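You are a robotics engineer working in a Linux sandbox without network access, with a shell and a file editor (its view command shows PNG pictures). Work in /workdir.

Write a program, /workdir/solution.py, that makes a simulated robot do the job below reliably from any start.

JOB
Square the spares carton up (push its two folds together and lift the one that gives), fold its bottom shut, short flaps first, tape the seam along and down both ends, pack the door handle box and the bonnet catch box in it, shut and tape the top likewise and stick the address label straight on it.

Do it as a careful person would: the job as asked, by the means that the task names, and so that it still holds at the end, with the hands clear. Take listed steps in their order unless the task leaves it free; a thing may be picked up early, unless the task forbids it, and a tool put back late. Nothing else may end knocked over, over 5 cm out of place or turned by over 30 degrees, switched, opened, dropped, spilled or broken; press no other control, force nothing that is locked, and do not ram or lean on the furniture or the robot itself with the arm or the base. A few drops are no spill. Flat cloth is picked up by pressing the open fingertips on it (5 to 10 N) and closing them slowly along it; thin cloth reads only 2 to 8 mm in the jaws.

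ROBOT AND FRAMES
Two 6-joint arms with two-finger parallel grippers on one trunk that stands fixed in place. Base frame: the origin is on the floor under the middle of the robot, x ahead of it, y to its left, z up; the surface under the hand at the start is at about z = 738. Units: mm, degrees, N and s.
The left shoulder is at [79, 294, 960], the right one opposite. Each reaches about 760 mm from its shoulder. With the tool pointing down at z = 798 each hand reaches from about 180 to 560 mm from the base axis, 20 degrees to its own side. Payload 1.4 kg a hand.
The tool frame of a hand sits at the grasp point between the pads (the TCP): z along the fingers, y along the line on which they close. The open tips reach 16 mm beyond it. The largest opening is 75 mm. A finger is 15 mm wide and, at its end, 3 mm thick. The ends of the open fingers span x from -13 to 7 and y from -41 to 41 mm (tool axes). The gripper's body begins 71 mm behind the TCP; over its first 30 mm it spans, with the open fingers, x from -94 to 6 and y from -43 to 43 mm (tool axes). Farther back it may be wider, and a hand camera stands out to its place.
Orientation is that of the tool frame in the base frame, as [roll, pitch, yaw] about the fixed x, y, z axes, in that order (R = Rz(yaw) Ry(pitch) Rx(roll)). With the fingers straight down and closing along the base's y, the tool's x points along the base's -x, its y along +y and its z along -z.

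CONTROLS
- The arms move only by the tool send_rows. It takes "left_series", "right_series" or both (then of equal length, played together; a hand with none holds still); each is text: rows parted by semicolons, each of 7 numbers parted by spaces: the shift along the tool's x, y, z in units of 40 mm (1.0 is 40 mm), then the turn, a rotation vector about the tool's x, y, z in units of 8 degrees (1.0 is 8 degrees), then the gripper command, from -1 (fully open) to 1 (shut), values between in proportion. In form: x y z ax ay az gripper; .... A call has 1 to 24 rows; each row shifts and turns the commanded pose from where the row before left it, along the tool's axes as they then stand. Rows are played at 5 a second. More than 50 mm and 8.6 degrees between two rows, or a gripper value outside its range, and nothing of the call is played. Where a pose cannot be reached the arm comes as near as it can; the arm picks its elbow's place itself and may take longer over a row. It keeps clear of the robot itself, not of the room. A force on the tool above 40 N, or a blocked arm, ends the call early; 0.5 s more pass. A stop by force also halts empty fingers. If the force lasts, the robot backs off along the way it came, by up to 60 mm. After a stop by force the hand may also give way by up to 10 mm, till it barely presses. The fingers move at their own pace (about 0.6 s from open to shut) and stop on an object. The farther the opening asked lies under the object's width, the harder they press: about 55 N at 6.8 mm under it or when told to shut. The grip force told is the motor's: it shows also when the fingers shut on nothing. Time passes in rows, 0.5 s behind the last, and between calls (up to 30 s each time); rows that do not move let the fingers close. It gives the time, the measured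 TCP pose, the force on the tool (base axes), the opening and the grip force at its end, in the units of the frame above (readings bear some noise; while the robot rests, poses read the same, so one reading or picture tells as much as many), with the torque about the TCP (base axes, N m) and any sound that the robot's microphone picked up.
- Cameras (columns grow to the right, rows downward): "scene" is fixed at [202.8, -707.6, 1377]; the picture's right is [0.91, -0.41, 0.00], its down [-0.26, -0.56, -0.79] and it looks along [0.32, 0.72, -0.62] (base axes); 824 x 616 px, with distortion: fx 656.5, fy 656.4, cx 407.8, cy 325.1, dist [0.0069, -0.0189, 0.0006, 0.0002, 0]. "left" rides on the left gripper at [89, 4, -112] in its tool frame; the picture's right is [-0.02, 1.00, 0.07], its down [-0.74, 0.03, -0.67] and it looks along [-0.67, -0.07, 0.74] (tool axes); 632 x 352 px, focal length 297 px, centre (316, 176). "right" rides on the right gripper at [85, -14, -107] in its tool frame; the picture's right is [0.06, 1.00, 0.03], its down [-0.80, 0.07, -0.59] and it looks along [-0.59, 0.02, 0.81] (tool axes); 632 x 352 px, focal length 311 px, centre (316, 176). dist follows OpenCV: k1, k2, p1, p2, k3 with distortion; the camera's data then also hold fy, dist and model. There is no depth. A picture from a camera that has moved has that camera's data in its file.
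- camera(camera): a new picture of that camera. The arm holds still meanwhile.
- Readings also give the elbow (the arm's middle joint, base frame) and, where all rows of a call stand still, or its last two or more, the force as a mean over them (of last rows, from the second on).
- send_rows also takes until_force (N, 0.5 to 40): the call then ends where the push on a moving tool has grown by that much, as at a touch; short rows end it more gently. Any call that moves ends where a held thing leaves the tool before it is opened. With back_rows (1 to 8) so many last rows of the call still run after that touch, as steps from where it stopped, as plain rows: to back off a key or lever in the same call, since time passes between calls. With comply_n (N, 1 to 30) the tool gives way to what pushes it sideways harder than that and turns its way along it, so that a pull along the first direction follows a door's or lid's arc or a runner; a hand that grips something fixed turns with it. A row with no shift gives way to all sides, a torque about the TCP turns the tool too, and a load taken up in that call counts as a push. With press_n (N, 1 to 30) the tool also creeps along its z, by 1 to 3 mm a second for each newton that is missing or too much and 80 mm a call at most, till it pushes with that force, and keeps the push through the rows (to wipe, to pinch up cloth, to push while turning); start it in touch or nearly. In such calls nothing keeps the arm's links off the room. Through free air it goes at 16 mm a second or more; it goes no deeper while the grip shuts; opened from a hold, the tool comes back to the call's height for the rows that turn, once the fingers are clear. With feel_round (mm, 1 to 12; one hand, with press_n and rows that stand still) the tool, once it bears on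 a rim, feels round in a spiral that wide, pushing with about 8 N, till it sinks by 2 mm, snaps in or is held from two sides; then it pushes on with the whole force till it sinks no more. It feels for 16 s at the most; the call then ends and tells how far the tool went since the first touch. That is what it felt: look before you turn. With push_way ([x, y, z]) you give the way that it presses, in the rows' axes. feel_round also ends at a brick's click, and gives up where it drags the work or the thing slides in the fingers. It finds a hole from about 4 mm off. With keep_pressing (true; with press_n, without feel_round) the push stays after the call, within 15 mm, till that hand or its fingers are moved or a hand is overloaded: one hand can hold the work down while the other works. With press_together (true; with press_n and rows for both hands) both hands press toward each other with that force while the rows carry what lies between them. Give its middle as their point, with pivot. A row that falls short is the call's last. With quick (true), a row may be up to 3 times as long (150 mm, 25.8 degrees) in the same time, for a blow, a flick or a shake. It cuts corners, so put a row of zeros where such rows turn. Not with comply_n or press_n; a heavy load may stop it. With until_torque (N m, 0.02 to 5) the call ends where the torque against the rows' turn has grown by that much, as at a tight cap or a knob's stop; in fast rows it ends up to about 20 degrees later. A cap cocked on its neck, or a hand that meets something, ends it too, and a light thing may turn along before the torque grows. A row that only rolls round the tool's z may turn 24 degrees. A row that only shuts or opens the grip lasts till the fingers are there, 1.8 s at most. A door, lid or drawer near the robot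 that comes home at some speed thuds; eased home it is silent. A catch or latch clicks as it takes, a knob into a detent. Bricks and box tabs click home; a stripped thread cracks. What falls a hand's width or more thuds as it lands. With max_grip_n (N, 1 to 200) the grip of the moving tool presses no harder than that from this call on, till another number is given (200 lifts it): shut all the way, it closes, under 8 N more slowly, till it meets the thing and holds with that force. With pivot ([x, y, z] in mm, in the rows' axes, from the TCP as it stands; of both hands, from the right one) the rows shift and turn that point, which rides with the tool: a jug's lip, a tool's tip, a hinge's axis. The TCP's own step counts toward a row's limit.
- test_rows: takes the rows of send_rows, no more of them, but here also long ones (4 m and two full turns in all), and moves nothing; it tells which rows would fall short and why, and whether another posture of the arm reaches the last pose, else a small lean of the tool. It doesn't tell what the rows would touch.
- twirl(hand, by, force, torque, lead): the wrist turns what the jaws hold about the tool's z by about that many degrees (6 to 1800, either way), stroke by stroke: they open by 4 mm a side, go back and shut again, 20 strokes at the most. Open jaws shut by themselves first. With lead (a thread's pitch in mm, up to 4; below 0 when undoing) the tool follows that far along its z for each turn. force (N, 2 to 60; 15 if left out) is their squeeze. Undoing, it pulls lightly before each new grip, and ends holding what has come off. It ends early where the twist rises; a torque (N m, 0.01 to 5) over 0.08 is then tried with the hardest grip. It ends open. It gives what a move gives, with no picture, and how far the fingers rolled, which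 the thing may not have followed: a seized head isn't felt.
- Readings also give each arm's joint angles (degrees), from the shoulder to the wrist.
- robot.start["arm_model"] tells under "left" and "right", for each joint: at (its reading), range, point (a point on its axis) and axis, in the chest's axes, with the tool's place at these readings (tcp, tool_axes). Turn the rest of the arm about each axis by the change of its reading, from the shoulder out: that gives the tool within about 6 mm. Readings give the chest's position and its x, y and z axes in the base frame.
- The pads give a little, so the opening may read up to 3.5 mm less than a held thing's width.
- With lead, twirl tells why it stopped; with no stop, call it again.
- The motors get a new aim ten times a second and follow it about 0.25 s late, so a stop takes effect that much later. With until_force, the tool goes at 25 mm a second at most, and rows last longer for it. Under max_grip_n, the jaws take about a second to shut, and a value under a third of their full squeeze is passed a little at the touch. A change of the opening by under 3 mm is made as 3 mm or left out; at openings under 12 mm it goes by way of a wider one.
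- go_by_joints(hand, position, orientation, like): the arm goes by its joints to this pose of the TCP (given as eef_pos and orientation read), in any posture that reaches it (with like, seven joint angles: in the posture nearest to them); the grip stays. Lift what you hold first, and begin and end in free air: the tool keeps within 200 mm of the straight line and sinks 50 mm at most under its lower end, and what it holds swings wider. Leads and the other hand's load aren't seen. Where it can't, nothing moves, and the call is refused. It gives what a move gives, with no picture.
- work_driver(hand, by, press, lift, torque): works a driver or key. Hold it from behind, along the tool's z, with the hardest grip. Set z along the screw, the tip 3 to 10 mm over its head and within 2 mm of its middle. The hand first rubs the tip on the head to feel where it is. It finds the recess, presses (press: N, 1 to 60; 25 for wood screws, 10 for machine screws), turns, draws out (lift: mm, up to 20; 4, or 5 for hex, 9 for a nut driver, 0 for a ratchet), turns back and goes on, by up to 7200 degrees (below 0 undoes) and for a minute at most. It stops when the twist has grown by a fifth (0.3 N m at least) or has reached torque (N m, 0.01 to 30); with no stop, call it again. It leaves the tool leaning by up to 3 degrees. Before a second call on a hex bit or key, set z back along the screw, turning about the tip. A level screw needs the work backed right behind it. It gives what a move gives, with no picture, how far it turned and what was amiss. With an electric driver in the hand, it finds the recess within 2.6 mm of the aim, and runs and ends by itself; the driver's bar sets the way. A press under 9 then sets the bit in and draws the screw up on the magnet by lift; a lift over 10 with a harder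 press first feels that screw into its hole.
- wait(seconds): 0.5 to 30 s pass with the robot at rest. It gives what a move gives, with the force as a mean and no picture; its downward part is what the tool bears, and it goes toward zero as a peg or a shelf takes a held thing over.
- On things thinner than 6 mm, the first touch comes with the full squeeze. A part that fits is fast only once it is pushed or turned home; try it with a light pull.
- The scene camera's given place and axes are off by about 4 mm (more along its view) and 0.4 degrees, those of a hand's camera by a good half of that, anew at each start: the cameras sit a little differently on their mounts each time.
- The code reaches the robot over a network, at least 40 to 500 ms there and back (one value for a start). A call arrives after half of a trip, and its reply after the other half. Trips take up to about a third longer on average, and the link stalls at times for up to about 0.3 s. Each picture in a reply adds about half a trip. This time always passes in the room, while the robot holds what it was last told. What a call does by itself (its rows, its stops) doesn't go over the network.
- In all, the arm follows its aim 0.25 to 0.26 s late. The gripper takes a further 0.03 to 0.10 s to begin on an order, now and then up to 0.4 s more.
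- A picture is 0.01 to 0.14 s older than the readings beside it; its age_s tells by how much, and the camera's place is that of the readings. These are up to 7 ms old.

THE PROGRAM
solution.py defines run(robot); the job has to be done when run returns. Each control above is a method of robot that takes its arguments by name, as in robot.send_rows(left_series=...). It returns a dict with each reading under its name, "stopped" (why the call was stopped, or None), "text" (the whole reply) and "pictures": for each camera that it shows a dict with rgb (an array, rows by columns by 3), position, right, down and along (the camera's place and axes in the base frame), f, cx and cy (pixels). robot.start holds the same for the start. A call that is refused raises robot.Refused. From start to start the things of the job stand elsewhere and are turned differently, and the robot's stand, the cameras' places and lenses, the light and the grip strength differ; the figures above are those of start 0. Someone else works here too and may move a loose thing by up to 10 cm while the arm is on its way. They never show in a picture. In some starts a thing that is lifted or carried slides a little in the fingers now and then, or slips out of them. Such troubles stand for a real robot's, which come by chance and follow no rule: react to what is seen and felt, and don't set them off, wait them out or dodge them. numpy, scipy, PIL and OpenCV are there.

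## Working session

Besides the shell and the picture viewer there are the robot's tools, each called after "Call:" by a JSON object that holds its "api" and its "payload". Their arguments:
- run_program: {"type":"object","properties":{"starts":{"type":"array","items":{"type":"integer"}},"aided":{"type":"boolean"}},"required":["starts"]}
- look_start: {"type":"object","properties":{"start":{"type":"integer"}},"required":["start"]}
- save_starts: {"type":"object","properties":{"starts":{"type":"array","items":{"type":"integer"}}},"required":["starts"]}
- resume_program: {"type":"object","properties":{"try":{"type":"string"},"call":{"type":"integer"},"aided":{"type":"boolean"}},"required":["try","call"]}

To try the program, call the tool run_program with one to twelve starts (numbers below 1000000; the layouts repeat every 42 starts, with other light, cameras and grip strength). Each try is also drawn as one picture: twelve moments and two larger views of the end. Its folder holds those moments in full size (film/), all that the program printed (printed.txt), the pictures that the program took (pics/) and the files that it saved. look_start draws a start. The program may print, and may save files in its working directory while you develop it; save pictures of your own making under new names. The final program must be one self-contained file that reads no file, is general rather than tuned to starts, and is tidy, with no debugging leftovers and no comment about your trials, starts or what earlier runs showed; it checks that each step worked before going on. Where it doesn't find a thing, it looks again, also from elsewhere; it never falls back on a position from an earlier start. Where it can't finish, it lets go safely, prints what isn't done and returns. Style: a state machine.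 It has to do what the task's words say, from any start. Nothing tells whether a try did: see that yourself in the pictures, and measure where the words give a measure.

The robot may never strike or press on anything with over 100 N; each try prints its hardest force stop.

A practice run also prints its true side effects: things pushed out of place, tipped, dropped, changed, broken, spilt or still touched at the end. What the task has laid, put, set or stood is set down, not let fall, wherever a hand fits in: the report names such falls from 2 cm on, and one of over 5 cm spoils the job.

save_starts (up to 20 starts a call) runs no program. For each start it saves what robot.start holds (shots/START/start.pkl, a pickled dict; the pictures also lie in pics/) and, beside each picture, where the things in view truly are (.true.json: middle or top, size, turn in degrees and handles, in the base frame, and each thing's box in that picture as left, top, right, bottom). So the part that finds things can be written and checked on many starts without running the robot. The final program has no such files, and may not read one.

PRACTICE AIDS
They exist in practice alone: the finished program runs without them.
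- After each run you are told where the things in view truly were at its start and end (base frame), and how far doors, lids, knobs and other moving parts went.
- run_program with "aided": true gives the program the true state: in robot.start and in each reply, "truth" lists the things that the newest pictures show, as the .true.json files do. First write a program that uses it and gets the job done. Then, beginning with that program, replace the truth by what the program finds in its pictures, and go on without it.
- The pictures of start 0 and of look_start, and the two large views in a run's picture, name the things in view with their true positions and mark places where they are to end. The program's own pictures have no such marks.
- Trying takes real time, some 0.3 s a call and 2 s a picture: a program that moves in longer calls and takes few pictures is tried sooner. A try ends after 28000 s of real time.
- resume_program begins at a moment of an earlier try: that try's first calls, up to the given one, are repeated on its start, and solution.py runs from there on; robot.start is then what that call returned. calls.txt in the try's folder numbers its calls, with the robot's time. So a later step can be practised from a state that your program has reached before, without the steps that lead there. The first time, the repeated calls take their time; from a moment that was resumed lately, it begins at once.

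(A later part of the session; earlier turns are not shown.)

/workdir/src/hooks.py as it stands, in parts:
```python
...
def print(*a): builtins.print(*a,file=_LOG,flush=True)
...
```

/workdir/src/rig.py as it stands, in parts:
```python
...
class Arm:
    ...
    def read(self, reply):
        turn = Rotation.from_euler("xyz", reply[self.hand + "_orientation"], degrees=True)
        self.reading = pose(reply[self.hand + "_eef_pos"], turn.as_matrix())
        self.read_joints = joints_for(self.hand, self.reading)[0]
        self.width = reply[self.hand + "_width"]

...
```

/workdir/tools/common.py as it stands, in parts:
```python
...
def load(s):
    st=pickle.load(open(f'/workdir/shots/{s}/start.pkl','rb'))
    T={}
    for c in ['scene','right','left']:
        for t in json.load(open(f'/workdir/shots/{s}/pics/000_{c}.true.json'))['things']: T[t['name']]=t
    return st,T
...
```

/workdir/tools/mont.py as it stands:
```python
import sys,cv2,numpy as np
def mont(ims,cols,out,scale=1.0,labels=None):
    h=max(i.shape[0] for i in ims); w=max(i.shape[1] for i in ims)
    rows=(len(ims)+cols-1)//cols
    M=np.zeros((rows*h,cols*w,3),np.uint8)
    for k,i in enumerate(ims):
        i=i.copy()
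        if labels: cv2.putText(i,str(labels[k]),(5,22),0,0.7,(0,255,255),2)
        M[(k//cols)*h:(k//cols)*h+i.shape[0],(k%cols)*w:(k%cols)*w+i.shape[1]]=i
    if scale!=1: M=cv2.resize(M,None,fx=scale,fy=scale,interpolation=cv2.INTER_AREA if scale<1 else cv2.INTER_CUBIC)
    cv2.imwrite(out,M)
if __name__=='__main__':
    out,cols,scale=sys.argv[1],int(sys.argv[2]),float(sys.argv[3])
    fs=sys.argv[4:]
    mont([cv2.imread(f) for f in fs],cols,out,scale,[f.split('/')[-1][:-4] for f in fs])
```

```bash
cd /workdir && cat src/dev1.py | head -175; for f in e8 e11 f1 f2 f3; do echo "#### $f"; cat exp/$f.py; done
```

```text
import pickle, builtins
np.set_printoptions(precision=1, suppress=True, linewidth=170)
_LOG=open('out.txt','w')
def print(*a): builtins.print(*a,file=_LOG,flush=True)
TIP=vec(-3,0,16)
def tip(p,R): return pose(p-R@TIP,R)
NOF=np.zeros(3)
OFF={'left':vec(.57,.32,.2,2.35,1.1,-4.4),'right':vec(1.45,.4,0,-.05,-1.93,-2.8)}
SHIFT=vec(10.5,1.7,0)
def true(h,T): return shifted(link_frames(h,joints_for(h,T)[0]+OFF[h])[-1],SHIFT)
class Rig:
    def __init__(s, robot, sync=False):
        s.robot = robot; s.r = robot.start
        s.cmd = {h: s.read(h) for h in HANDS}
        s.aim = {h: s.at(h) for h in HANDS}; s.force={h:NOF for h in HANDS}; s.point={h:TIP for h in HANDS}; s.load={h:None for h in HANDS}
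        s.grip = {h: (s.r[h+'_width'] if s.r[h+'_grasp_force']<5 else 0) for h in HANDS}
        s.calls=[]; s.extra=set()
    def restore(s, st):
        for k in ('cmd','aim','force','point'): setattr(s,k,{h:np.array(v) for h,v in st[k].items()})
        s.grip=st['grip']; s.load=st['load']
        if 'cal' not in st: s.aim={h:true(h,s.aim[h]) for h in HANDS}
        elif st['cal']==1: s.aim={h:shifted(s.aim[h],SHIFT) for h in HANDS}
    def dump(s):
        d={k:{h:np.round(v,6).tolist() for h,v in getattr(s,k).items()} for k in ('cmd','aim','force','point')}
        d['cal']=2; d['grip']=dict(s.grip); d['load']=dict(s.load); return d
    def at(s,h): return true(h,s.read(h))
    def read(s, h):
        return pose(s.r[h+'_eef_pos'], Rotation.from_euler('xyz', s.r[h+'_orientation'], degrees=True).as_matrix())
    def command(s,h,T,F):
        T=shifted(T,-SHIFT)
        q,m=joints_for(h,T); assert m>-0.5,(h,T[:3,3],q,m)
        tq=jacobian(h,q,apply(T,s.point[h]))[:,:3]@F
        if s.load[h]: tq=tq+jacobian(h,q,apply(T,s.load[h][1]))[:,2]*s.load[h][0]
        q=np.clip(q-OFF[h]+np.degrees(tq/STIFFNESS),JOINT_LOW+0.3,JOINT_HIGH-0.3); q[2]=max(q[2],22)
        return q
    def path(s, step=25, turn=6, **kw):
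        ways={h:[(s.aim[h],s.force[h])]+[w if isinstance(w,tuple) else (w,NOF) for w in kw.pop(h)] for h in HANDS if h in kw}
        N=max(len(w) for w in ways.values())
        rows={h:[] for h in ways}; last=dict(s.cmd)
        for i in range(N-1):
            seg={h:(w[min(i,len(w)-1)],w[min(i+1,len(w)-1)]) for h,w in ways.items()}
            n=max(1,max(int(np.ceil(max(apart(a[0],b[0])[0]/step,apart(a[0],b[0])[1]/turn,np.linalg.norm(a[1]-b[1])/2))) for a,b in seg.values()))
            while True:
                out={h:[] for h in ways}
                for h,(a,b) in seg.items():
                    P=pose(s.point[h])
                    for k in range(1,n+1):
                        T=blend(a[0]@P,b[0]@P,k/n)@inv(P); F=a[1]+(b[1]-a[1])*k/n
                        out[h].append((link_frames(h,s.command(h,T,F))[-1],T,F))
                if all(apart(a,b[0])[0]<48 and apart(a,b[0])[1]<8.4 for h in ways for a,b in zip([last[h]]+[o[0] for o in out[h]],out[h])): break
                n+=1+n//3; assert n<300
            for h in ways: rows[h]+=out[h]; last[h]=out[h][-1][0]
        return s.play(rows,**kw)
    def go(s,**kw):
        return s.path(**{k:([v] if k in HANDS else v) for k,v in kw.items()})
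    def swing(s,**goals):
        n=1
        Q={h:(joints_for(h,s.aim[h])[0],joints_for(h,T)[0]) for h,T in goals.items()}
        for h,T in goals.items(): assert joints_for(h,T)[1]>0,(h,joints_for(h,T))
        while True:
            P={h:[link_frames(h,a+(b-a)*k/n)[-1] for k in range(n+1)] for h,(a,b) in Q.items()}
            if all(apart(a,b)[0]<30 and apart(a,b)[1]<7 for p in P.values() for a,b in zip(p,p[1:])): break
            n+=1
        return s.path(step=40,turn=8,**{h:p[1:] for h,p in P.items()})
    def play(s, rows, **kw):
        n = max(len(p) for p in rows.values())
        for i in range(0, n, 24):
            args = {}
            for h, p in rows.items():
                text = []
                for T,A,F in p[i:i+24]:
                    D = inv(s.cmd[h]) @ T
                    v = list(D[:3,3]/40) + list(to_rotvec(D[:3,:3])/8) + [float(np.clip(1-2*s.grip[h]/75,-1,1))]
                    text.append(' '.join('%.5f' % x for x in v))
                    s.cmd[h],s.aim[h],s.force[h] = T,A,F
                args[h+'_series'] = ';'.join(text)
            s.r = s.robot.send_rows(**args, **kw)
            stop=s.r['stopped']
            for l in s.r['text'].split('\n'):
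                if not l.startswith(('left_','right_','chest','clock','left j','right j','stopped','stops so','hardest')): print('  !',l)
            if stop:
                print('STOP', stop[:120])
                for h in rows: s.cmd[h]=s.read(h); s.aim[h]=s.at(h); s.force[h]=NOF
            s.calls.append((s.dump(), {k:v for k,v in s.r.items() if k!='pictures'}))
            if stop: return False
        return True
    def jaws(s,**w):
        s.grip.update(w); return s.go(**{h:(s.aim[h],s.force[h]) for h in w})
    def show(s, tag, hands=HANDS):
        print(tag,'t',s.r['clock'],*[x for h in hands for x in (h[0], apply(s.at(h),s.point[h]).round().astype(int), 'e', (apply(s.at(h),s.point[h])-apply(s.aim[h],s.point[h])).round().astype(int), 'F', np.round(s.r[h+'_force']).astype(int))])
    def pic(s, *cams):
        for cam in cams: r = s.robot.camera(camera=cam)
        return r
    def truth(s, cam=None):
        r = s.pic(cam) if cam else s.r
        s.T = {t['name'].replace('spares carton ','').replace('spares ',''): t for t in r['truth']}
        return s.T
    def state(s, tag, cam=None):
        T = s.truth(cam)
        c = T.get('carton', {})
        print(tag, 't',s.r['clock'], 'C', c.get('centre'), c.get('yaw'), c.get('tilt'), ' '.join('%s=%.0f' % (''.join(w[0] for w in n.split()), t['now']) for n, t in sorted(T.items()) if abs(t.get('now',0))>1.5 and (n not in ('back wall','right wall') or 'left wall' not in T)))
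    def end(s):
        s.r=s.robot.wait(seconds=0.5)
        s.calls.append((s.dump(), {k:v for k,v in s.r.items() if k!='pictures'}))
        pickle.dump(s.calls, open('calls.pkl','wb'))
def cframe(g):
    """Centre of the tube, axes u (length), w (to top), n; and wall angle."""
    T=g.T
    if type(g.robot).__name__=='Mock' and hasattr(g,'assume'): return g.assume,90
    wall=[n for n in ('left wall','right wall','back wall') if n in T][0]
    w=-unit(T[wall]['axis']); th=T[wall]['now'] if wall!='back wall' else 180-T[wall]['now']
    u=sum(sg*unit(T[n]['axis']) for n,sg in (('back bottom flap',1),('back top flap',-1),('front bottom flap',-1),('front top flap',1)) if n in T)
    R=axes(np.cross(u,w),u); d=R@vec(np.cos(np.radians(th)),0,np.sin(np.radians(th)))*75; a=R[:,0]*105
    c=np.mean([vec(*T[n]['pivot'])-o for n,o in (('left wall',-a+d),('right wall',a-d),('back wall',a+d)) if n in T],0)
    return pose(c,R),th
def cs(a): return np.cos(np.radians(a))
def sn(a): return np.sin(np.radians(a))
def run(robot):
    g=Rig(robot)
    if RESTORE: g.restore(RESTORE)
    try: main(g)
    finally: g.end()
ORIENT=Rotation.random(12000,random_state=1).as_matrix()
def room(g):
    return [block(np.eye(4),(-500,-1500,0),(1500,1500,738)),block(np.eye(4),(-200,-520,600),(180,520,866)),
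            block(pose((675,-136,738),rot(Z,-93)),(-210,-40,0),(210,97,265)),block(pose((675,-136,738),rot(Z,-93)),(-210,-97,0),(210,97,80))]
def tube(F,lo=-127,hi=127): return block(F,(-108.4,lo,-78.4),(108.4,hi,78.4))
def search(h,ways,w=0,ok=None,other=None,skip=4,held=(),extra=None,O=None):
    """ways: [(tip position, world rotation applied to the orientation, blocks)]"""
    O=ORIENT if O is None else O
    if ok is not None: O=O[ok(O)]
    def score(O):
        M=[];C=[]
        for p,Rw,B in ways:
            q,m=joints_for(h,tip(p,Rw@O)); b=arm_balls(h,q,w,held)
            c=gaps_to_blocks(b,B)[:,:-skip]; c[:,-(8-skip):]*=1.6; c=c.min(-1)
            if other is not None: c=np.minimum(c,gap_between(b,other)-15)
            M.append(m); C.append(c)
        m,c=np.min(M,0),np.min(C,0)
        return np.minimum(m,c)+0.1*np.minimum(m,30)+0.1*np.minimum(c,30)+(extra(O) if extra else 0),m,c
    for sp in (8,3,0):
        s,m,c=score(O); i=s.argmax(); best=O[i]; res=(m[i],c[i])
        O=Rotation.from_rotvec(np.random.RandomState(0).randn(200,3)*sp*(np.arange(200)>0)[:,None],degrees=True).as_matrix()@best
        if ok is not None: O=O[ok(O)]
    print('search',h,'margin %.0f clear %.0f'%res,'z',best[:,2],'x',best[:,0])
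    return best
def balls(g,h): return arm_balls(h,joints_for(h,g.aim[h])[0],g.grip[h])
def travel(g,h,T,B,held=(),need=8):
    o=balls(g,HANDS[h=='left']); a=joints_for(h,g.aim[h])[0]; b,m=joints_for(h,T); assert m>0,(h,b,m)
    t=np.linspace(0,1,16)[:,None]
    def clear(q):
        x=arm_balls(h,q,g.grip[h],held); return np.minimum(gaps_to_blocks(x,B).min(-1),gap_between(x,o)-15)
    need=min(need,clear(a)-1,clear(b)-1)
    if clear(a+(b-a)*np.linspace(0,1,40)[:,None]).min()<need:
        rs=np.random.RandomState(0); V=np.clip(a+(b-a)*rs.rand(400,1)+rs.randn(400,6)*rs.uniform(5,40,(400,1)),JOINT_LOW+vec(5,5,35,5,5,5),JOINT_HIGH-5)
        V=V[np.abs(joints_for(h,link_frames(h,V)[-1])[0]-V).max(-1)<1]
        V=V[np.argsort(np.linalg.norm(V-a,axis=1)+np.linalg.norm(V-b,axis=1))]
        for v in V:
            if clear(np.vstack([a+(v-a)*t,v+(b-v)*t])).min()>=need: break
        else: raise RuntimeError('no way')
        g.swing(**{h:link_frames(h,v)[-1]})
    g.swing(**{h:T})
import itertools
def choose(h,make,grids,blocks,opening=0,cost=lambda *k:0,other=None,held=(),skip=4):
    K=list(itertools.product(*grids)); T=np.array([[w[0] if isinstance(w,tuple) else w for w in make(*k)] for k in K])
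    q,m=joints_for(h,T); b=arm_balls(h,q,opening,held); c=gaps_to_blocks(b,blocks)[...,:-skip].min(-1)
    if other is not None: c=np.minimum(c,gap_between(b,other)-15)
    m,c=m.min(-1),c.min(-1); s=np.minimum(m,12)*4+np.minimum(c,10)*4-np.array([cost(*k) for k in K]); i=s.argmax()
    print('# choose',h,K[i],'margin %.0f clear %.0f'%(m[i],c[i])); return K[i]
#### e8

def square(g):
    g.grip={'left':0,'right':10}
    T=g.truth(); c=T['carton']; zt=c['foot_top_z'][0]
    F=pose(c['centre'][:2]+[zt],rot(Z,c['yaw'])); u=F[:3,0]; w=F[:3,1]
    zl=-Z+u*1.1+w*0.3; zr=-Z-u*0.8+w*0.2
    RL=axes(zl, np.cross(zl,Z)); RR=axes(zr, -np.cross(zr,Z))
    L=apply(F,vec(-122,0,8)); R=apply(F,vec(274,0,9))
    g.go(left=tip(L+Z*40,RL),right=tip(R+Z*40,RR))
    g.path(left=[tip(L,RL),(tip(L,RL),-Z*2)],right=[tip(R,RR),(tip(R,RR),-Z*2)],step=8)
    L+=u*19; R-=u*17
    g.path(left=[(tip(L,RL),-Z*2),(tip(L,RL),-Z*3+u*8)],right=[(tip(R,RR),-Z*2),(tip(R,RR),-Z*3-u*8)],step=4); g.show('push')
    def at(a,f,fz=0):
        p=apply(F,vec(105+150*cs(a),0,6+150*sn(a))); d=unit(p-L)
        return (tip(L,RL),d*f-Z*2),(tip(p,RR),-d*f-Z*fz)
    for seq in ([(6,8),(9,16),(20,16)],[(30,11),(45,6),(60,4),(75,3),(90,3)],[(100,2,1),(110,1,2)]):
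        W=[at(*x) for x in seq]
        g.path(left=[x[0] for x in W],right=[x[1] for x in W],step=8); g.show(seq[-1]); g.state('')
    g.go(right=at(112,0,3)[1])
    g.path(left=[tip(L,RL),tip(L-u*30+Z*15,RL),tip(L-u*120+Z*110,RL)],step=15); g.state('left away'); g.show('')
    for a in (125,140):
        g.go(right=at(a,0,3)[1],step=8); g.state(a); g.show('',['right'])
    g.pic('scene')
    for k in range(2):
        g.path(right=[at(a,0,3)[1] for a in (125,112,125,140)],step=10); g.state('cycle')
    g.path(right=[at(a,0,f)[1] for a,f in ((125,2),(110,1),(100,0))],step=10); g.state('back')
    g.go(right=shifted(g.aim['right'],Z*30+u*80)); g.state('free','scene')
def trunnion(F,psi,beta,gap,side):
    """F: carton frame with x = u; pitch psi about u from straight down."""
    u=unit(F[:3,0]*vec(1,1,0)); w=np.cross(Z,u); d=-Z*cs(psi)+w*sn(psi); i=u*side
    return tip(F[:3,3]-i*(108.4+gap),axes(i*cs(beta)+d*sn(beta),i*sn(beta)-d*cs(beta)))
def flip(g,z1,lift,p0=80,p1=-10,dst=None):
    F,th=cframe(g); u=unit(F[:3,0]*vec(1,1,0))
    S={'left':1,'right':-1}
    def both(F,psi,gap,f=0): return {h:(trunnion(F,psi,35,gap,s),u*s*f) for h,s in S.items()}
    g.swing(**{h:v[0] for h,v in both(shifted(F,Z*80),p0,60).items()})
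    g.go(**both(F,p0,30)); g.go(**both(F,p0,3),step=8); g.go(**both(F,p0,3,6)); g.show('press'); g.state('press','scene')
    E=pose(list(F[:2,3] if dst is None else dst)+[z1],F[:3,:3])
    W=[both(shifted(blend(F,E,t),Z*lift*l),p0+(p1-p0)*t,3,6) for t,l in ((0,.7),(.25,1),(.5,1),(.75,1),(1,.5))]
    g.path(**{h:[x[h] for x in W] for h in HANDS},step=12,turn=4); g.show('turned'); g.state('turned','scene')
    g.go(**both(E,p1,3,6),step=5); g.state('down')
    g.go(**both(E,p1,3,0)); g.go(**both(E,p1,50,0),step=12); g.state('free','scene')
def main(g):
    square(g)
    g.grip={'left':70,'right':70}
    flip(g,738+127,55,dst=(420,-150))
#### e11

def stand(g,E,h='left',b=25,ga=35,u0=-15):
    F,th=cframe(g)
    def grip(b,bp=None,back=0):
        d=vec(0,-cs(b),sn(b)); m=vec(0,sn(b),cs(b)); bp=b if bp is None else bp
        z=-d*cs(ga)+X*sn(ga)
        return pose(vec(u0,-50.6,76.7)+48*vec(0,-cs(bp),sn(bp))-z*back,axes(z,np.cross(m,z)*sg))
    def way(): return [shifted(blend(F,E,t),Z*l)@grip(bb) for t,l,bb in ((0,0,b),(.15,25,b),(.3,42,b),(.5,48,15),(.75,38,8),(1,12,3),(1,0,0))]
    M={}
    for sg in (1,-1): M[sg]=joints_for(h,np.array(way()+[F@grip(b,8,60)]))[1].min()
    print('#',M); sg=max(M,key=M.get)
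    g.grip[h]=60
    travel(g,h,F@grip(b,8,70),room(g)+[tube(F)])
    g.go(**{h:F@grip(b,8)},step=12); g.state('in')
    g.grip[h]=25; g.go(**{h:F@grip(b,18)}); g.grip[h]=0; g.go(**{h:F@grip(b)}); g.jaws(**{h:0}); g.state('grip'); print(g.r[h+'_width'])
    for T in way()[1:]:
        g.go(**{h:T},step=15,turn=5)

    g.assume=E
    g.jaws(**{h:50}); g.state('open'); g.go(**{h:E@grip(0,0,70)},step=12); g.state('free')
def main(g):
    g.truth('scene')
    g.swing(right=pose((330,-480,1000),rot(Z,-20)@TOOL_DOWN))
    stand(g,pose((370,-110,865),rot(Z,-75)@rot(X,-90)))
    g.r=g.robot.wait(seconds=5); g.state('end','scene')
#### f1

def hinges(g):
    """Standing carton: rim frame B and hinge frames (x along, y outward, z up) by wall name."""
    F,th=cframe(g); u=unit(F[:3,0]*vec(1,1,0)); n=np.cross(Z,u); th=th if n@F[:3,2]>0 else 180-th; t=u*cs(th)+n*sn(th); m=u*sn(th)-n*cs(th); c=F[:3,3]
    H={k:pose(c+p+Z*z,axes(Z,np.cross(o,Z))) for k,p,o,z in (('r',u*105,m,46.7),('l',-u*105,-m,46.7),('b',t*75,n,50.6),('f',-t*75,-n,50.6))}
    return pose(c+Z*50.6,axes(Z,u)),H
def full(B,top=77): return block(B,(-112,-80,-178),(112,80,top))
def over(H,x,side,lean=0,tilt=0):
    """Orientation over a hinge frame: camera toward side*x, hand leaning toward +x by lean, outward by tilt."""
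    return H[:3,:3]@rot(X,-tilt)@rot(Y,lean)@axes(-Z,X*side)
def gripat(H,x,side,lean=0,tilt=0,up=0): return pose(apply(H,vec(x,1.7,56+up)),over(H,x,side,lean,tilt))
def pad(H,x,R,a,w,rho=55):
    sg=np.sign(R[:,1]@H[:3,1]); p=apply(H,vec(x,-rho*sn(a)+3.4*cs(a),rho*cs(a)+3.4*sn(a)))
    return pose(p-R@vec(-3,sg*w/2,16),R)
def margin(h,*T): return round(float(joints_for(h,np.array(T))[1].min()))
def take(g,h,k,x,side,lean=0,tilt=0):
    B,H=hinges(g); g.grip[h]=45; print('# take',h,k,margin(h,gripat(H[k],x,side,lean,tilt,45),gripat(H[k],x,side,lean,tilt)))
    travel(g,h,gripat(H[k],x,side,lean,tilt,45),room(g)+[full(B)])
    g.go(**{h:gripat(H[k],x,side,lean,tilt)},step=12); g.jaws(**{h:0}); g.state('took '+k); print(g.r[h+'_width'])
def push(g,h,k,x,side,angles,lean=0,tilt=0,w=45,come=True,lean1=None):
    B,H=hinges(g); lean1=lean if lean1 is None else lean1
    P=lambda a: pad(H[k],x,over(H[k],x,side,lean+(lean1-lean)*np.clip(a/90,0,1),tilt),a,w); g.grip[h]=w
    print('# push',h,k,margin(h,shifted(P(-15),Z*30)),[margin(h,P(a)) for a in (0,45,90,120)],[round(gap_between(arm_balls(h,joints_for(h,P(a))[0],w),balls(g,HANDS[h=='left']))) for a in (0,90)])
    if come: travel(g,h,shifted(P(-15),Z*30),room(g)+[full(B)])
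    else: g.jaws(**{h:w})
    g.go(**{h:P(-15)}); a0=-15
    for a in angles:
        g.path(**{h:[P(b) for b in np.linspace(a0,a,2+int(abs(a-a0)/15))[1:]]},step=8); a0=a; g.state(a); g.show('   ',[h])
        if a==max(angles) and a==angles[-2]: g.pic(h)
def twist(g,h,k,x,side,lean,angles=(20,35,50),tilt=8,last=100):
    take(g,h,k,x,side,lean,4); B,H=hinges(g); H=H[k]; G=g.aim[h]
    def tw(a): return H@pose(R=rot(X,a+4))@inv(H)@G
    print('# twist',[margin(h,tw(a)) for a in angles])
    for a in angles: g.go(**{h:(tw(a),-Z*2)},turn=4); g.state(a); g.show('   ',[h])
    g.pic('scene')
    R=g.aim[h][:3,:3]
    for w in (15,30,45):
        g.grip[h]=w; g.go(**{h:(pad(H,x,R,a,w,41),-Z*2)})
    g.state('opened'); R1=over(H,x,side,lean,tilt)
    g.path(**{h:[(pad(H,x,blend(pose(R=R),pose(R=R1),t)[:3,:3],a+10*t,45,41),-Z*(2+3*t)) for t in (.25,.5,.75,1)]}); g.state('upright'); g.show('   ',[h])
    for b in (80,last): g.go(**{h:(pad(H,x,R1,b,45,41),-Z*6)},step=6); g.state(b); g.show('   ',[h])
    g.path(**{h:[pad(H,x,R1,80,45,41),pad(H,x,R1,50,45,41),shifted(pad(H,x,R1,0,45,41),Z*50)]},step=10); g.state('rel','scene')
#### f2

KNOWN=('carton','inside','door handle box','bonnet catch box','address label','label feeder','leaflet','blue tape gun')
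G1=pose([-58,-17,2],rot(Y,-15)@TOOL_DOWN)
G=G1@pose(R=rot(Z,180))
ROLLER=vec(141,-50,0)
def gun(g,tag,B,*cams):
    if cams: g.truth(cams[0]); [g.pic(c) for c in cams[1:]]
    g.state(tag); T=g.T; R=B[:3,:3]
    print('    roller',apply(inv(B)@g.at('right')@inv(G),ROLLER).round(),'F',(g.r['right_force']@R).round(),'L',apply(inv(B)@g.at('left'),TIP).round(),(g.r['left_force']@R).round(),[(n,{k:v for k,v in T[n].items() if k not in('name','box')}) for n in T if 'flap' not in n and 'wall' not in n and n not in KNOWN])
def work(B,x,z,phi,fx=0,fz=0,y=0):
    R=axes(-Y,X*cs(phi)-Z*sn(phi))
    return B@pose(vec(x,y,z)-R@ROLLER,R)@G,B[:3,:3]@vec(fx,0,fz)
def getgun(g):
    F=pose([487,-555,767],rot(Z,-15)); A=F@G1; g.grip['right']=60
    g.swing(right=shifted(A,Z*150)); g.go(right=shifted(A,Z*50)); g.go(right=A,step=10); g.jaws(right=0)
    g.load['right']=(4.5,tuple(float(x) for x in apply(inv(G1),vec(10,0,0))))
    F=pose([470,-530,767],rot(Z,45))
    g.path(right=[shifted(A,Z*15),shifted(F@G1,Z*15),F@G1],step=8); g.load['right']=None; g.go(right=F@G1); g.jaws(right=60)
    g.go(right=shifted(F@G1,Z*80)); A=F@G; g.swing(right=shifted(A,Z*80)); g.pic('right'); g.go(right=A,step=10); g.jaws(right=0); print(g.r['right_width'])
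    g.load['right']=(4.5,tuple(float(x) for x in apply(inv(G),vec(10,0,0)))); g.point['right']=apply(inv(G),ROLLER)
    g.path(right=[shifted(A,Z*60),shifted(A,vec(-100,80,230))],step=15)
def hold(B,x,z,f=0,lean=40): return B@tip(vec(x,0,z),rot(Y,-lean)@TOOL_DOWN),-Z*f
#### f3

def stance(H,h):
    """Orientation of a shut hand at a flap, tilted outward."""
    best=max((joints_for(h,np.array([tip(apply(H,vec(0,-d,z)),over(H,0,s,l,35)) for d,z in ((-25,60),(-25,-15),(55,0))]))[1].min()-abs(l)*.6,s,l) for s in (1,-1) for l in range(-30,31,5))
    print('# stance',h,best); return over(H,0,best[1],best[2],35)
def crease(g,K,f,last=90,rest=0):
    B,H=hinges(g); R={h:stance(H[k],h) for h,k in K.items()}; g.grip={'left':0,'right':0}
    def P(h,d,z,fh=0,fv=0): return tip(apply(H[K[h]],vec(0,-d,z)),R[h]),H[K[h]][:3,:3]@vec(0,-fh,-fv)
    for h in HANDS: travel(g,h,P(h,-35,30)[0],room(g)+[full(B)])
    for h in HANDS:
        o=HANDS[h=='left']
        g.go(**{h:P(h,-25,52),o:P(o,-25,-15)})
        for d,z,fh,fv in [(-7,52,0,0),(9,52,.8*f,.15*f),(22,50,.8*f,.4*f)]+[(57*sn(a)-7*cs(a),57*cs(a)+7*sn(a),max(0,f*cs(a)),f*sn(a)*(1.3 if a==90 else 1)) for a in (45,60,75,last)]:
            g.go(**{h:P(h,d,z,fh,fv),o:P(o,-7,-15,fh)},step=6); g.state(round(d)); g.show('  ')
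        if rest: g.r=g.robot.wait(seconds=rest)
        g.path(**{h:[P(h,50,30),P(h,30,55),P(h,-30,55)],o:[P(o,-30,-15)]},step=12); g.state('rel','scene'); B,H=hinges(g)
def slide(g,E):
    B,H=hinges(g); K={'left':'l','right':'r'}; S={'left':-1,'right':1}; E=pose(list(E[:2])+[B[2,3]],rot(Z,E[2]))
    def hand(h,t,gap,f,k,e=NOF):
        D=blend(B,E,t); F=D@inv(B)@H[K[h]]
        return tip(apply(F,vec(0,6+gap,-25))+e,over(F,0,*k)),-D[:3,0]*S[h]*f
    C={h:choose(h,lambda *k:[hand(h,t,gap,0,k) for t in (0,1) for gap in (0,25)],[(1,-1),(-30,-15,15,30),(35,45)],room(g),cost=lambda s,a,b:-s*a*.1) for h in HANDS}
    g.grip={'left':0,'right':0}
    for h in HANDS: travel(g,h,hand(h,0,25,0,C[h])[0],room(g)+[full(B)])
    g.go(**{h:hand(h,0,0,0,C[h]) for h in HANDS},step=8); g.go(**{h:hand(h,0,0,7,C[h]) for h in HANDS})
    e0={h:apply(g.at(h),TIP)-apply(g.aim[h],TIP) for h in HANDS}; e={h:NOF for h in HANDS}
    for i in range(3):
        g.go(**{h:hand(h,1,0,7,C[h],e[h]) for h in HANDS},step=8); g.show('slide'); g.state('')
        for h in HANDS: e[h]=e[h]+.7*(apply(hand(h,1,0,7,C[h])[0],TIP)-apply(g.at(h),TIP))*vec(1,1,0)
        d=(e['left']-e['right'])@E[:3,0]/2
        for h in HANDS: e[h]=e[h]+S[h]*d*E[:3,0]
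    g.go(**{h:hand(h,1,0,0,C[h]) for h in HANDS}); g.go(**{h:hand(h,1,25,0,C[h]) for h in HANDS}); g.state('slid','scene')
    g.assume=pose(E[:3,3]-Z*50.6,E[:3,:3]@rot(X,90))
```

```bash
cd /workdir && for f in e23 e24 e28 e29 e30 e32 e33; do echo "#### $f"; cat exp/$f.py; done; cat tools/common.py; cat o.sh p.sh z.sh
```

```text
#### e23

G=pose([-58,-17,2],rot(Y,-36)@TOOL_DOWN@rot(Z,180))
def main(g):
    g.truth('scene'); B,H=hinges(g); B=shifted(B,Z*3.4); g.pic('right')
    g.load['right']=(4.5,tuple(float(x) for x in apply(inv(G),vec(10,0,0)))); g.point['right']=apply(inv(G),ROLLER)
    W=[(160,20,92),(150,-40,92),(122,-40,92),(108,-40,92,-1.5),(108,-40,92,-8),(108,-20,92,-7),(108,5,90,-6),(108,15,88,-2),(105,26,85,-1,0),(90,26,85,-1,0),(80,24,85,-1,-10),(50,24,85,-1,-12),(20,24,85,-1,-12),(40,80,85)]
    print('#',[margin('right',work(B,*w)[0]) for w in W],[round(gap_between(arm_balls('right',joints_for('right',work(B,*w)[0])[0],22),balls(g,'left'))) for w in W])
    for i,w in enumerate(W):
        g.go(right=work(B,*w),step=5 if i>1 else 15); gun(g,w,B,*{4:('scene',),8:('scene','left'),12:('scene','left'),13:('scene','left')}.get(i,()))
#### e24

G=pose([-58,-17,2],rot(Y,-36)@TOOL_DOWN@rot(Z,180)); ROLLER=vec(148,-37,0)
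GUNB=np.array([(26,7,0,60),(141,-50,12,16),(141,-50,-12,18),(100,-30,-10,25),(-60,-17,0,20),(-100,-17,0,20),(-140,-17,0,20)],float)
def main(g):
    g.truth('scene'); B,H=hinges(g); B=shifted(B,Z*3.4)
    held=np.c_[apply(inv(G),GUNB[:,:3]),GUNB[:,3]]
    g.point['right']=apply(inv(G),ROLLER)
    g.path(left=[hold(B,-70,10),hold(B,-90,50)],step=8); gun(g,'lifted',B,'left')
    g.grip['left']=0
    bs=[arm_balls('right',joints_for('right',work(B,*w)[0])[0],22,held) for w in ((-92,12,38),(-121,-55,35),(-121,-55,55),(-125,-55,75),(-150,-55,65))]
    other=np.vstack([b[0] for b in bs]),np.hstack([b[1] for b in bs])
    for x in (-10,20,50): R=search('left',[(apply(B,vec(x,15,4)),np.eye(3),room(g)+[full(B,0)])],other=other,ok=lambda O:O[:,2,2]<-.55,O=ORIENT[:4000])
    R=search('left',[(apply(B,vec(5,15,4)),np.eye(3),room(g)+[full(B,0)])],other=other,ok=lambda O:O[:,2,2]<-.55,O=ORIENT[:4000])
    def L(x,y,z,f=0,fx=0): return tip(apply(B,vec(x,y,z)),R),B[:3,:3]@vec(fx,0,-f)
    g.path(left=[shifted(hold(B,-90,50)[0],B[:3,1]*70),L(-60,100,30)])
    def gap(w,l): return round(gap_between(arm_balls('right',joints_for('right',work(B,*w)[0])[0],22,held),arm_balls('left',joints_for('left',l[0])[0],0)))
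    W=[(0,12.5,75,-2,-12),(-50,12.5,55,-2,-12),(-92,12.5,38,-2,-12)]
    print('#',[margin('right',work(B,*w)[0]) for w in W],[gap(w,L(-60,100,30)) for w in W])
    for w in W: g.go(right=work(B,*w),step=6); gun(g,w,B)
    g.path(left=[L(5,60,25),L(5,20,20),L(5,15,4),L(5,15,4,22)],step=10); gun(g,'held',B,'scene')
    W=[(-105,12.5,35,-2,-10),(-117,9,35,2,-8),(-121,-3,35,7,-2),(-121,-25,35,8,-2),(-121,-55,35,8,-2),(-121,-57,50,8,-2),(-124,-57,65,8,-2),(-129,-57,80,8,-2),(-150,-57,70),(-150,30,60)]
    print('#',[margin('right',work(B,*w)[0]) for w in W],[gap(w,L(5,15,4)) for w in W])
    for i,w in enumerate(W):
        g.go(right=work(B,*w),step=5,turn=3); gun(g,w,B,*{4:('scene',),7:('scene',),9:('scene','left','right')}.get(i,()))
#### e28

def main(g):
    g.truth('scene'); B,H=hinges(g); g.state('begin'); K={'left':'l','right':'r'}; n=B[:3,1]; S={'left':-1,'right':1}
    def hand(h,dn,z,gap,f,k):
        F=H[K[h]]; side,lean,tilt=k
        return tip(apply(F,vec(S[h]*18,6+gap,0))+n*dn+Z*(z-173.7),over(F,0,side,lean,tilt)),-B[:3,0]*S[h]*f+Z*f*.04
    W=[(10,105),(10,118),(0,128),(-10,140),(-40,142),(-70,140),(-70,128),(-40,124),(-10,112),(20,96),(30,88)]
    C={h:choose(h,lambda *k:[hand(h,*w,gap,0,k) for w in [(0,91)]+W for gap in (0,25)],[(1,-1),(-35,-25,-15,15,25,35),(35,45)],room(g)+[block(B,(-108,-200,-178),(108,200,100))],cost=lambda s,a,b:abs(abs(a)-25)*.3) for h in HANDS}
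    def both(*w): return {h:hand(h,*w,C[h]) for h in HANDS}
    g.grip={'left':0,'right':0}
    for h in HANDS: travel(g,h,both(0,91,25,0)[h][0],room(g)+[full(B,5)])
    g.go(**both(0,91,0,0),step=8); g.go(**both(0,91,0,9)); g.show('press'); g.state('press','scene')
    for i,w in enumerate(W):
        g.go(**both(*w,0,9),step=8); g.show(w); T=g.truth('scene' if i in(3,5,10) else None); print([round(heading([t['axis'][2],t['axis']@n])) for k,t in T.items() if 'wall' in k][:1])
    g.go(**both(*w,0,0)); g.go(**both(*w,30,0),step=12); g.state('free','scene')
#### e29

def shell(B): return [block(B,(-108,s*75,-104),(108,s*78.4,77)) for s in (1,-1)]+[block(B,(s*105,-78,-104),(s*108.4,78,73)) for s in (1,-1)]
def settle(g,h,T):
    g.go(**{h:T},step=12); e=T[:3,3]-g.at(h)[:3,3]; g.go(**{h:shifted(T,e)}); return e
def main(g):
    h='left'; g.go(**{k:shifted(g.aim[k],Z*110) for k in HANDS})
    g.swing(right=pose((350,-380,1020),rot(Y,-25)@TOOL_DOWN))
    for name,sg,d in (('door handle box',1,((342,94,755),-139,(121,42,33))),('bonnet catch box',-1,((358,258,756),29,(79,48,35)))):
        T=g.truth('scene'); B,H=hinges(g); t=T.get(name); c,yaw,size=(t['centre'],t['yaw'],t['size']) if t else d; print(c,yaw,size)
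        def G(s): return pose((0,0,size[2]/2-7),axes(-Z,X*s))
        F=pose(c,rot(Z,yaw)); g.grip[h]=size[1]+22
        s,=choose(h,lambda s:[F@G(s),shifted(F@G(s),Z*50)],[(1,-1)],room(g)+[full(B)],g.grip[h])
        travel(g,h,shifted(F@G(s),Z*50),room(g)+[full(B)]); g.pic(h); settle(g,h,F@G(s)); g.grip[h]=0; g.go(left=g.aim[h],max_grip_n=20); g.jaws(left=0); print('w',g.r['left_width'],g.r['left_force'])
        g.go(left=shifted(g.aim[h],Z*60),step=10); g.show('lift',[h]); g.pic(h)
        def P(x,y,z,pitch,lean): return B@pose((x,sg*y,z-97.4+size[2]-7),rot(X,sg*lean)@rot(Y,-pitch)@TOOL_DOWN)
        W=[P(-10,0,215,32,0),P(-10,0,150,22,0),P(-10,0,95,14,0),P(12,10,62,10,6),P(14,25,35,9,14),P(14,36,14,9,20)]
        print('#',[margin(h,w) for w in W])
        travel(g,h,W[0],room(g)+[full(B)],held=[(x,0,11,28) for x in (-45,0,45)])
        for w in W[1:]: g.go(left=w,step=7); g.show('in',[h]); g.state('')
        g.pic('scene',h); g.jaws(left=size[1]+10)
        for w in W[-2::-1]: g.go(left=w,step=7); g.show('out',[h])
        g.state('',h); print(g.T.get(name))
#### e30

def main(g):
    g.truth('scene'); K={'left':'l','right':'r'}
    g.go(left=g.aim['left'],max_grip_n=200)
    crease(g,K,5.5)
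    B,H=hinges(g); S={'left':-1,'right':1}
    def P(h,a,f,rho=52):
        F=H[K[h]]; return tip(apply(F,vec(27*S[h],-rho*sn(a)+6*cs(a),rho*cs(a)+6*sn(a))),over(F,0,S[h],3*S[h],16)),F[:3,:3]@vec(0,-cs(min(a,130)),-sn(min(a,130)))*f
    print('#',[[margin(h,P(h,a,0)[0]) for a in (20,90,145)] for h in HANDS],[gap_between(*[arm_balls(h,joints_for(h,P(h,a,0)[0])[0],0) for h in HANDS]).round() for a in (0,90,135)])
    def both(a,f): return {h:P(h,a,f) for h in HANDS}
    g.go(**{h:shifted(g.aim[h],Z*(B[2,3]+70-g.aim[h][2,3])) for h in HANDS})
    g.go(**both(20,0))
    for hold in (0,0,10,30):
        for a,f in ((50,0),(70,3),(90,5),(115,5),(135,5),(145,6)): g.go(**both(a,f),step=8)
        g.state('max'); g.show('  ')
        if hold: g.r=g.robot.wait(seconds=hold); g.state('held','scene')
        g.path(**{h:[P(h,a,f) for a,f in ((120,3),(90,0),(50,0))] for h in HANDS},step=10); g.state('rel')
        for t in (3,7,20): g.r=g.robot.wait(seconds=t); g.state('  +%d'%t)
    for t in (30,30): g.r=g.robot.wait(seconds=t); g.state('  +%d'%t)
#### e32

def tuck(g):
    B,H=hinges(g); F=H['b']; g.grip={'left':40,'right':75}
    def A(z,f=0): return F@tip(vec(0,-102,z),rot(X,18)@axes(-Z,-Y)),-Z*f
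    def tw(a,back=0): return F@pose(R=rot(X,a))@inv(F)@gripat(F,-82,-1,-60)@pose((0,0,-back))
    print('#',margin('left',tw(0,55),tw(0),tw(65)),margin('right',A(110)[0],A(-3)[0]))
    travel(g,'left',tw(0,55),room(g)+[full(B)]); travel(g,'right',A(105)[0],room(g)+[full(B)])
    g.go(left=tw(0),right=A(30),step=12); g.jaws(left=0); print(g.r['left_width']); g.go(right=A(-5,3),step=8); g.state('held','scene'); g.pic('left','right')
    for a in (20,40,55,66): g.go(left=(tw(a),-Z*3),turn=4); g.state(a); g.show('  ')
    g.r=g.robot.wait(seconds=10); g.state('wait','scene')
    g.go(left=tw(36)); g.jaws(left=40); g.go(left=tw(36,60),right=A(105),step=12); g.state('out','scene')
def main(g):
    g.truth('scene'); tuck(g); crease(g,{'left':'b','right':'f'},7.5,90,10)
#### e33

def lab(g,tag,B,*cams):
    if cams: g.truth(cams[0]); T0=g.T; [g.pic(c) for c in cams[1:]]
    else: T0=g.truth()
    t=T0.get('address label')
    print(tag,'t',g.r['clock'],'w',g.r['left_width'],t and (apply(inv(B),t['centre']).round(),t['size'],t['yaw'],t['tilt'],t['foot_top_z']),'FL',np.round(g.r['left_force']),[n for n in T0 if 'label' in n and n not in KNOWN])
def main(g):
    g.truth('scene'); B,H=hinges(g); B=shifted(B,Z*3.4); print(B[:3,3],heading(B[:3,0])); h='left'
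    L=pose((545,205,813.7),rot(Z,-101))
    def A(s,back=0,up=0): return L@pose((0,-57+2-back,up),rot(X,-22)@axes(Y,X*s))
    def P(s,x,z,tilt): return B@pose((x,35,z),rot(Y,tilt)@axes(X,-Y*s))@pose((0,0,-16))
    feeder=block(L,(-60,-33,-76),(60,85,0))
    s,=choose(h,lambda s:[A(s,45,15),A(s),P(s,-39,60,25),P(s,-39,6,25)],[(1,-1)],room(g)+[feeder],30)
    g.grip={'left':30,'right':0}
    RR=B[:3,:3]@rot(Y,20)@TOOL_DOWN
    def Q(x,z,f=0,s=1,y=35): return B@tip(vec(x,y,z),rot(X,25)@rot(Y,10)@axes(-Z,Y*s)),-Z*f
    q,=choose('right',lambda s:[Q(x,z,0,s) for x in (-50,50) for z in (0,50)],[(1,-1)],room(g))
    travel(g,'right',Q(100,60,0,q)[0],room(g)+[full(B,5)])
    travel(g,h,A(s,45,15),room(g)+[full(B,5),feeder]); lab(g,'before',B,'left')
    g.go(left=A(s,25),step=8); e=A(s,25)[:3,3]-g.at(h)[:3,3]; print(e); g.go(left=shifted(A(s,25),e)); g.go(left=shifted(A(s),e),step=6); lab(g,'in',B,'left','scene')
    g.jaws(left=0); lab(g,'grip',B,'left')
    for b,u in ((10,3),(30,12),(50,35),(70,90)): g.go(left=shifted(A(s,b,u),e),step=6); lab(g,(b,u),B,*(('left','scene') if b in(30,70) else ()))
    travel(g,h,P(s,-39,90,10),room(g)+[full(B,5),feeder],held=[(0,0,60,45),(0,0,100,45)]); lab(g,'over',B,'left','scene','right')
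    for z,t in ((60,25),(40,25),(25,25),(12,25),(6,25)): g.go(left=P(s,-39,z,t),step=5); lab(g,z,B,*(('left','scene') if z in(40,6) else ()))
    g.path(right=[Q(40,30,0,q),Q(40,0,0,q),Q(40,0,8,q)],step=10); lab(g,'press',B,'left')
    g.go(right=Q(0,0,8,q),step=6); lab(g,'wipe',B)
    g.jaws(left=10); lab(g,'open',B,'left'); g.go(left=P(s,-75,8,25),step=5); lab(g,'out',B,'left','scene')
    g.go(left=P(s,-150,60,25)); g.go(right=Q(-52,0,8,q),step=6); lab(g,'wipe',B)
    g.path(right=[Q(-52,30,0,q),Q(60,60,0,q)]); lab(g,'end',B,'left','scene','right'); g.state('')
import sys,pickle,json,glob,os
sys.path.insert(0,'/workdir/tools')
from mont import mont
exec(open('/workdir/src/kin.py').read())
np.set_printoptions(precision=1,suppress=True,linewidth=170)
def load(s):
    st=pickle.load(open(f'/workdir/shots/{s}/start.pkl','rb'))
    T={}
    for c in ['scene','right','left']:
        for t in json.load(open(f'/workdir/shots/{s}/pics/000_{c}.true.json'))['things']: T[t['name']]=t
    return st,T
def loadpic(f):
    P=json.load(open(f[:-4]+'.json')); P={k:(np.array(v) if isinstance(v,list) else v) for k,v in P.items()}
    P['rgb']=cv2.imread(f)[:,:,::-1].copy(); return P
def proj(P,pts):
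    d=np.asarray(pts,float)-P['position']
    z=d@P['along']; z=np.where(z<1,np.nan,z); x=d@P['right']/z; y=d@P['down']/z
    if 'dist' in P:
        k1,k2,p1,p2,k3=P['dist']; r2=x*x+y*y; r2=np.where(r2>1.2,np.nan,r2); s=1+k1*r2+k2*r2*r2+k3*r2**3
        x,y=x*s+2*p1*x*y+p2*(r2+2*x*x),y*s+p1*(r2+2*y*y)+2*p2*x*y
    return np.stack([P['cx']+P['f']*x,P['cy']+P.get('fy',P['f'])*y],-1)
def ray(P,uv):
    uv=np.asarray(uv,float).reshape(-1,1,2)
    K=np.array([[P['f'],0,P['cx']],[0,P.get('fy',P['f']),P['cy']],[0,0,1]])
    n=cv2.undistortPoints(uv,K,np.array(P.get('dist',np.zeros(5)),float)).reshape(-1,2)
    return n[:,:1]*P['right']+n[:,1:]*P['down']+P['along']
def back(P,uv,z):
    d=ray(P,uv); return P['position']+d*((z-P['position'][2])/d[:,2:])
def topdown(P,z,x0=-100,x1=1100,y0=-1000,y1=700,res=4):
    xs=np.arange(x1,x0,-res); ys=np.arange(y1,y0,-res)
    G=np.stack(list(np.meshgrid(xs,ys,indexing='ij'))+[np.full((len(xs),len(ys)),z)],-1)
    uv=np.nan_to_num(proj(P,G),nan=-99).astype(np.float32)
    return cv2.remap(P['rgb'][:,:,::-1].copy(),uv[...,0],uv[...,1],cv2.INTER_CUBIC if res<1.5 else cv2.INTER_LINEAR)
d=$(ls -d runs/* | tail -1); grep -v "changed by as much" $d/out.txt | sed 's/ w 0.0//g; s/\.0\b//g' | tr -s ' ' | cut -c1-${1:-200}
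d=$(ls -d runs/* | tail -1); python3 - $d "$@" <<'P'
exec(open('tools/common.py').read())
fs=sorted(glob.glob(sys.argv[1]+'/pics/*.png'))
fs=[f for f in fs if not os.path.basename(f).startswith('000')]
sel=eval('fs['+(sys.argv[2] if len(sys.argv)>2 else ':')+']')
ims=[cv2.imread(f) for f in sel]
ims=[cv2.resize(i,(471,352),interpolation=cv2.INTER_AREA) if i.shape[0]>400 else i for i in ims]
mont(ims,int(sys.argv[3]) if len(sys.argv)>3 else 3,'v/a.png',float(sys.argv[4]) if len(sys.argv)>4 else 1,[os.path.basename(f)[:-4] for f in sel])
P
# sh z.sh x y z half [slice] [cols] [scale]: crops of the last run's pictures round a point
d=$(ls -d runs/* | tail -1); python3 - $d "$@" <<'P'
exec(open('tools/common.py').read())
a=sys.argv; fs=[f for f in sorted(glob.glob(a[1]+'/pics/*.png')) if not os.path.basename(f).startswith('000')]
fs=eval('fs['+(a[6] if len(a)>6 else ':')+']'); p=vec(*map(float,a[2:5])); ims=[]
for f in fs:
    P=loadpic(f); c=np.nan_to_num(proj(P,p)); r=float(a[5])*P['f']/np.linalg.norm(p-P['position']); k=200/r
    ims.append(cv2.warpAffine(P['rgb'][:,:,::-1].copy(),np.array([[k,0,200-k*c[0]],[0,k,180-k*c[1]]]),(400,360),flags=cv2.INTER_CUBIC))
mont(ims,int(a[7]) if len(a)>7 else 4,'v/a.png',float(a[8]) if len(a)>8 else 1,[os.path.basename(f)[:-4] for f in fs])
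P
```

```bash
cd /workdir && ls runs | tail -8; ls runs/048_start10; ls exp | tr '\n' ' '; python3 - <<'P'
exec(open('tools/common.py').read())
for d in sorted(glob.glob('runs/048_*')):
    L=pickle.load(open(d+'/probe.pkl','rb')); print(len(L))
print(L[0][0]); print(L[0][1][:900])
P
```

```text
042_start13
043_start13
044_start13
045_start13
047_start24
048_start10
048_start22
048_start33
calls.txt
film
film.png
log.pkl
out.txt
pics
printed.txt
probe.pkl
solution.py
e1.py e10.py e11.py e12.py e13.py e14.py e15.py e16.py e17.py e18.py e19.py e2.py e20.py e21.py e22.py e23.py e24.py e25.py e26.py e27.py e28.py e29.py e3.py e30.py e31.py e32.py e33.py e4.py e5.py e6.py e7.py e8.py e9.py f0.py f1.py f2.py f3.py x1.py 30
30
30
[[  -0.9    0.     0.4   94.2]
 [   0.     1.    -0.  -487. ]
 [  -0.4    0.    -0.9  769. ]
 [   0.     0.     0.     1. ]]
every row is in reach
```

```bash
cd /workdir && cat exp/x1.py; python3 - <<'P'
exec(open('tools/common.py').read())
import re
for d in sorted(glob.glob('runs/048_*')):
    L=pickle.load(open(d+'/probe.pkl','rb'))
    for T,t in L:
        if 'every row' not in t: print(T[:3,3],T[:3,2],t[:110].replace('\n',' '))
P
```

```text
def _main(job):
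    job.run()
    arm=job.rig.arms['right']; rs=np.random.RandomState(int(_R.start['left_eef_pos'][0])); out=[]
    while len(out)<30:
        p=rs.uniform((20,-600),(220,-430)); T=level(*p,769,rs.uniform(-180,180))@pose(R=rot(Y,-rs.uniform(0,35))@TOOL_DOWN@rot(Z,rs.choice([0,180]))); rows=[]; c=arm.command
        W=[link_frames('right',vec(-50,-10,100,80,0,0))[-1]]+[shifted(T,Z*z) for z in range(200,-1,-10)]
        if joints_for('right',np.array(W))[1].min()<5: continue
        for A in W:
            D=inv(c)@A; c=A; rows.append(' '.join('%.4f'%x for x in [*D[:3,3]/40,*to_rotvec(D[:3,:3])/8,0]))
        out.append((T,job.rig.robot.test_rows(right_series=';'.join(rows))['text']))
    pickle.dump(out,open('probe.pkl','wb'))
    T=link_frames('right',vec(20,0,100,60,20,40))[-1]; job.rig.note(job.rig.robot.go_by_joints(hand='right',position=T[:3,3].tolist(),orientation=Rotation.from_matrix(T[:3,:3]).as_euler('xyz',degrees=True).tolist()))
    print(arm.read_joints,_R.last['text'][-200:]); arm.command=T; arm.joints=vec(20,0,100,60,20,40)
    for d in (10,-10):
        job.rig.swing('right',[arm.joints+d,arm.joints]); print(arm.read_joints)
[ 162.5 -460.   769. ] [ 0.1  0.1 -1. ] right hand would fall short: row 21, 22 (row 21: the arm would meet the robot's body; short by 12.0 mm and 0.0
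[  28.2 -454.2  769. ] [ 0.3  0.1 -0.9] right hand would fall short: row 20, 21, 22 (row 20: the arm would meet the robot's body; short by 8.0 mm and 
[ 146.8 -473.4  769. ] [ 0.2 -0.  -1. ] right hand would fall short: row 18, 19, 20, 21, 22 (row 18: the arm would meet the robot's body; short by 8.0
[  69.7 -451.6  769. ] [ 0.4 -0.2 -0.9] right hand would fall short: row 13, 14, 15, 16, 17, 18, 19, 20, 21, 22 (row 13: the arm would meet the robot'
[ 159.1 -443.5  769. ] [ 0. -0. -1.] right hand would fall short: row 16, 17, 18, 19, 20, 21, 22 (row 16: the arm would meet the robot's body; shor
[  70.2 -502.   769. ] [-0.3 -0.2 -0.9] right hand would fall short: row 20, 21, 22 (row 20: the arm would meet the robot's body; short by 5.0 mm and 
[  88.7 -563.   769. ] [-0.1 -0.3 -0.9] right hand would fall short: row 21, 22 (row 21: the arm would meet the robot's body; short by 5.0 mm and 0.0 
[ 126.4 -484.9  769. ] [-0.1 -0.5 -0.9] right hand would fall short: row 18, 19, 20, 21, 22 (row 18: the arm would meet the robot's body; short by 7.0
[ 106.  -460.6  769. ] [ 0.4 -0.  -0.9] right hand would fall short: row 15, 16, 17, 18, 19, 20, 21, 22 (row 15: the arm would meet the robot's body; 
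[  41.7 -439.8  769. ] [-0.1  0.  -1. ] right hand would fall short: row 15, 16, 17, 18, 19, 20, 21, 22 (row 15: the arm would meet the robot's body; 
[  92.6 -450.3  769. ] [-0.2 -0.  -1. ] right hand would fall short: row 15, 16, 17, 18, 19, 20, 21, 22 (row 15: the arm would meet the robot's body; 
[ 165.8 -439.9  769. ] [-0.1 -0.2 -1. ] right hand would fall short: row 14, 15, 16, 17, 18, 19, 20, 21, 22 (row 14: the arm would meet the robot's bo
[  37.5 -490.1  769. ] [ 0.1 -0.  -1. ] right hand would fall short: row 18, 19, 20, 21, 22 (row 18: the arm would meet the robot's body; short by 8.0
[  65.  -468.6  769. ] [ 0.2 -0.  -1. ] right hand would fall short: row 20, 21, 22 (row 20: the arm would meet the robot's body; short by 11.0 mm and
[  85.4 -478.7  769. ] [ 0.  -0.1 -1. ] right hand would fall short: row 13, 14, 15, 16, 17, 18, 19, 20, 21, 22 (row 13: the arm would meet the robot'
[ 108.9 -475.9  769. ] [-0.4 -0.3 -0.9] right hand would fall short: row 20, 21, 22 (row 20: the arm would meet the robot's body; short by 12.0 mm and
[ 126.2 -506.   769. ] [-0.1 -0.1 -1. ] right hand would fall short: row 20, 21, 22 (row 20: the arm would meet the robot's body; short by 6.0 mm and 
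[  24.8 -478.3  769. ] [-0.1  0.1 -1. ] right hand would fall short: row 18, 19, 20, 21, 22 (row 18: the arm would meet the robot's body; short by 5.0
[  94.  -466.4  769. ] [-0.1 -0.  -1. ] right hand would fall short: row 16, 17, 18, 19, 20, 21, 22 (row 16: the arm would meet the robot's body; shor
[ 132.8 -460.   769. ] [ 0.5 -0.2 -0.8] right hand would fall short: row 12, 13, 14, 15, 16, 17, 18, 19, 20, 21, 22 (row 12: the arm would meet the ro
[  28.1 -445.1  769. ] [ 0.1 -0.1 -1. ] right hand would fall short: row 15, 16, 17, 18, 19, 20, 21, 22 (row 15: the arm would meet the robot's body; 
[ 100.3 -450.7  769. ] [-0.3 -0.2 -0.9] right hand would fall short: row 14, 15, 16, 17, 18, 19, 20, 21, 22 (row 14: the arm would meet the robot's bo
[  58. -500.  769.] [ 0.2 -0.3 -0.9] right hand would fall short: row 20, 21, 22 (row 20: the arm would meet the robot's body; short by 8.0 mm and 
[ 137.3 -512.4  769. ] [ 0.4 -0.3 -0.9] right hand would fall short: row 19, 20, 21, 22 (row 19: the arm would meet the robot's body; short by 11.0 mm
```

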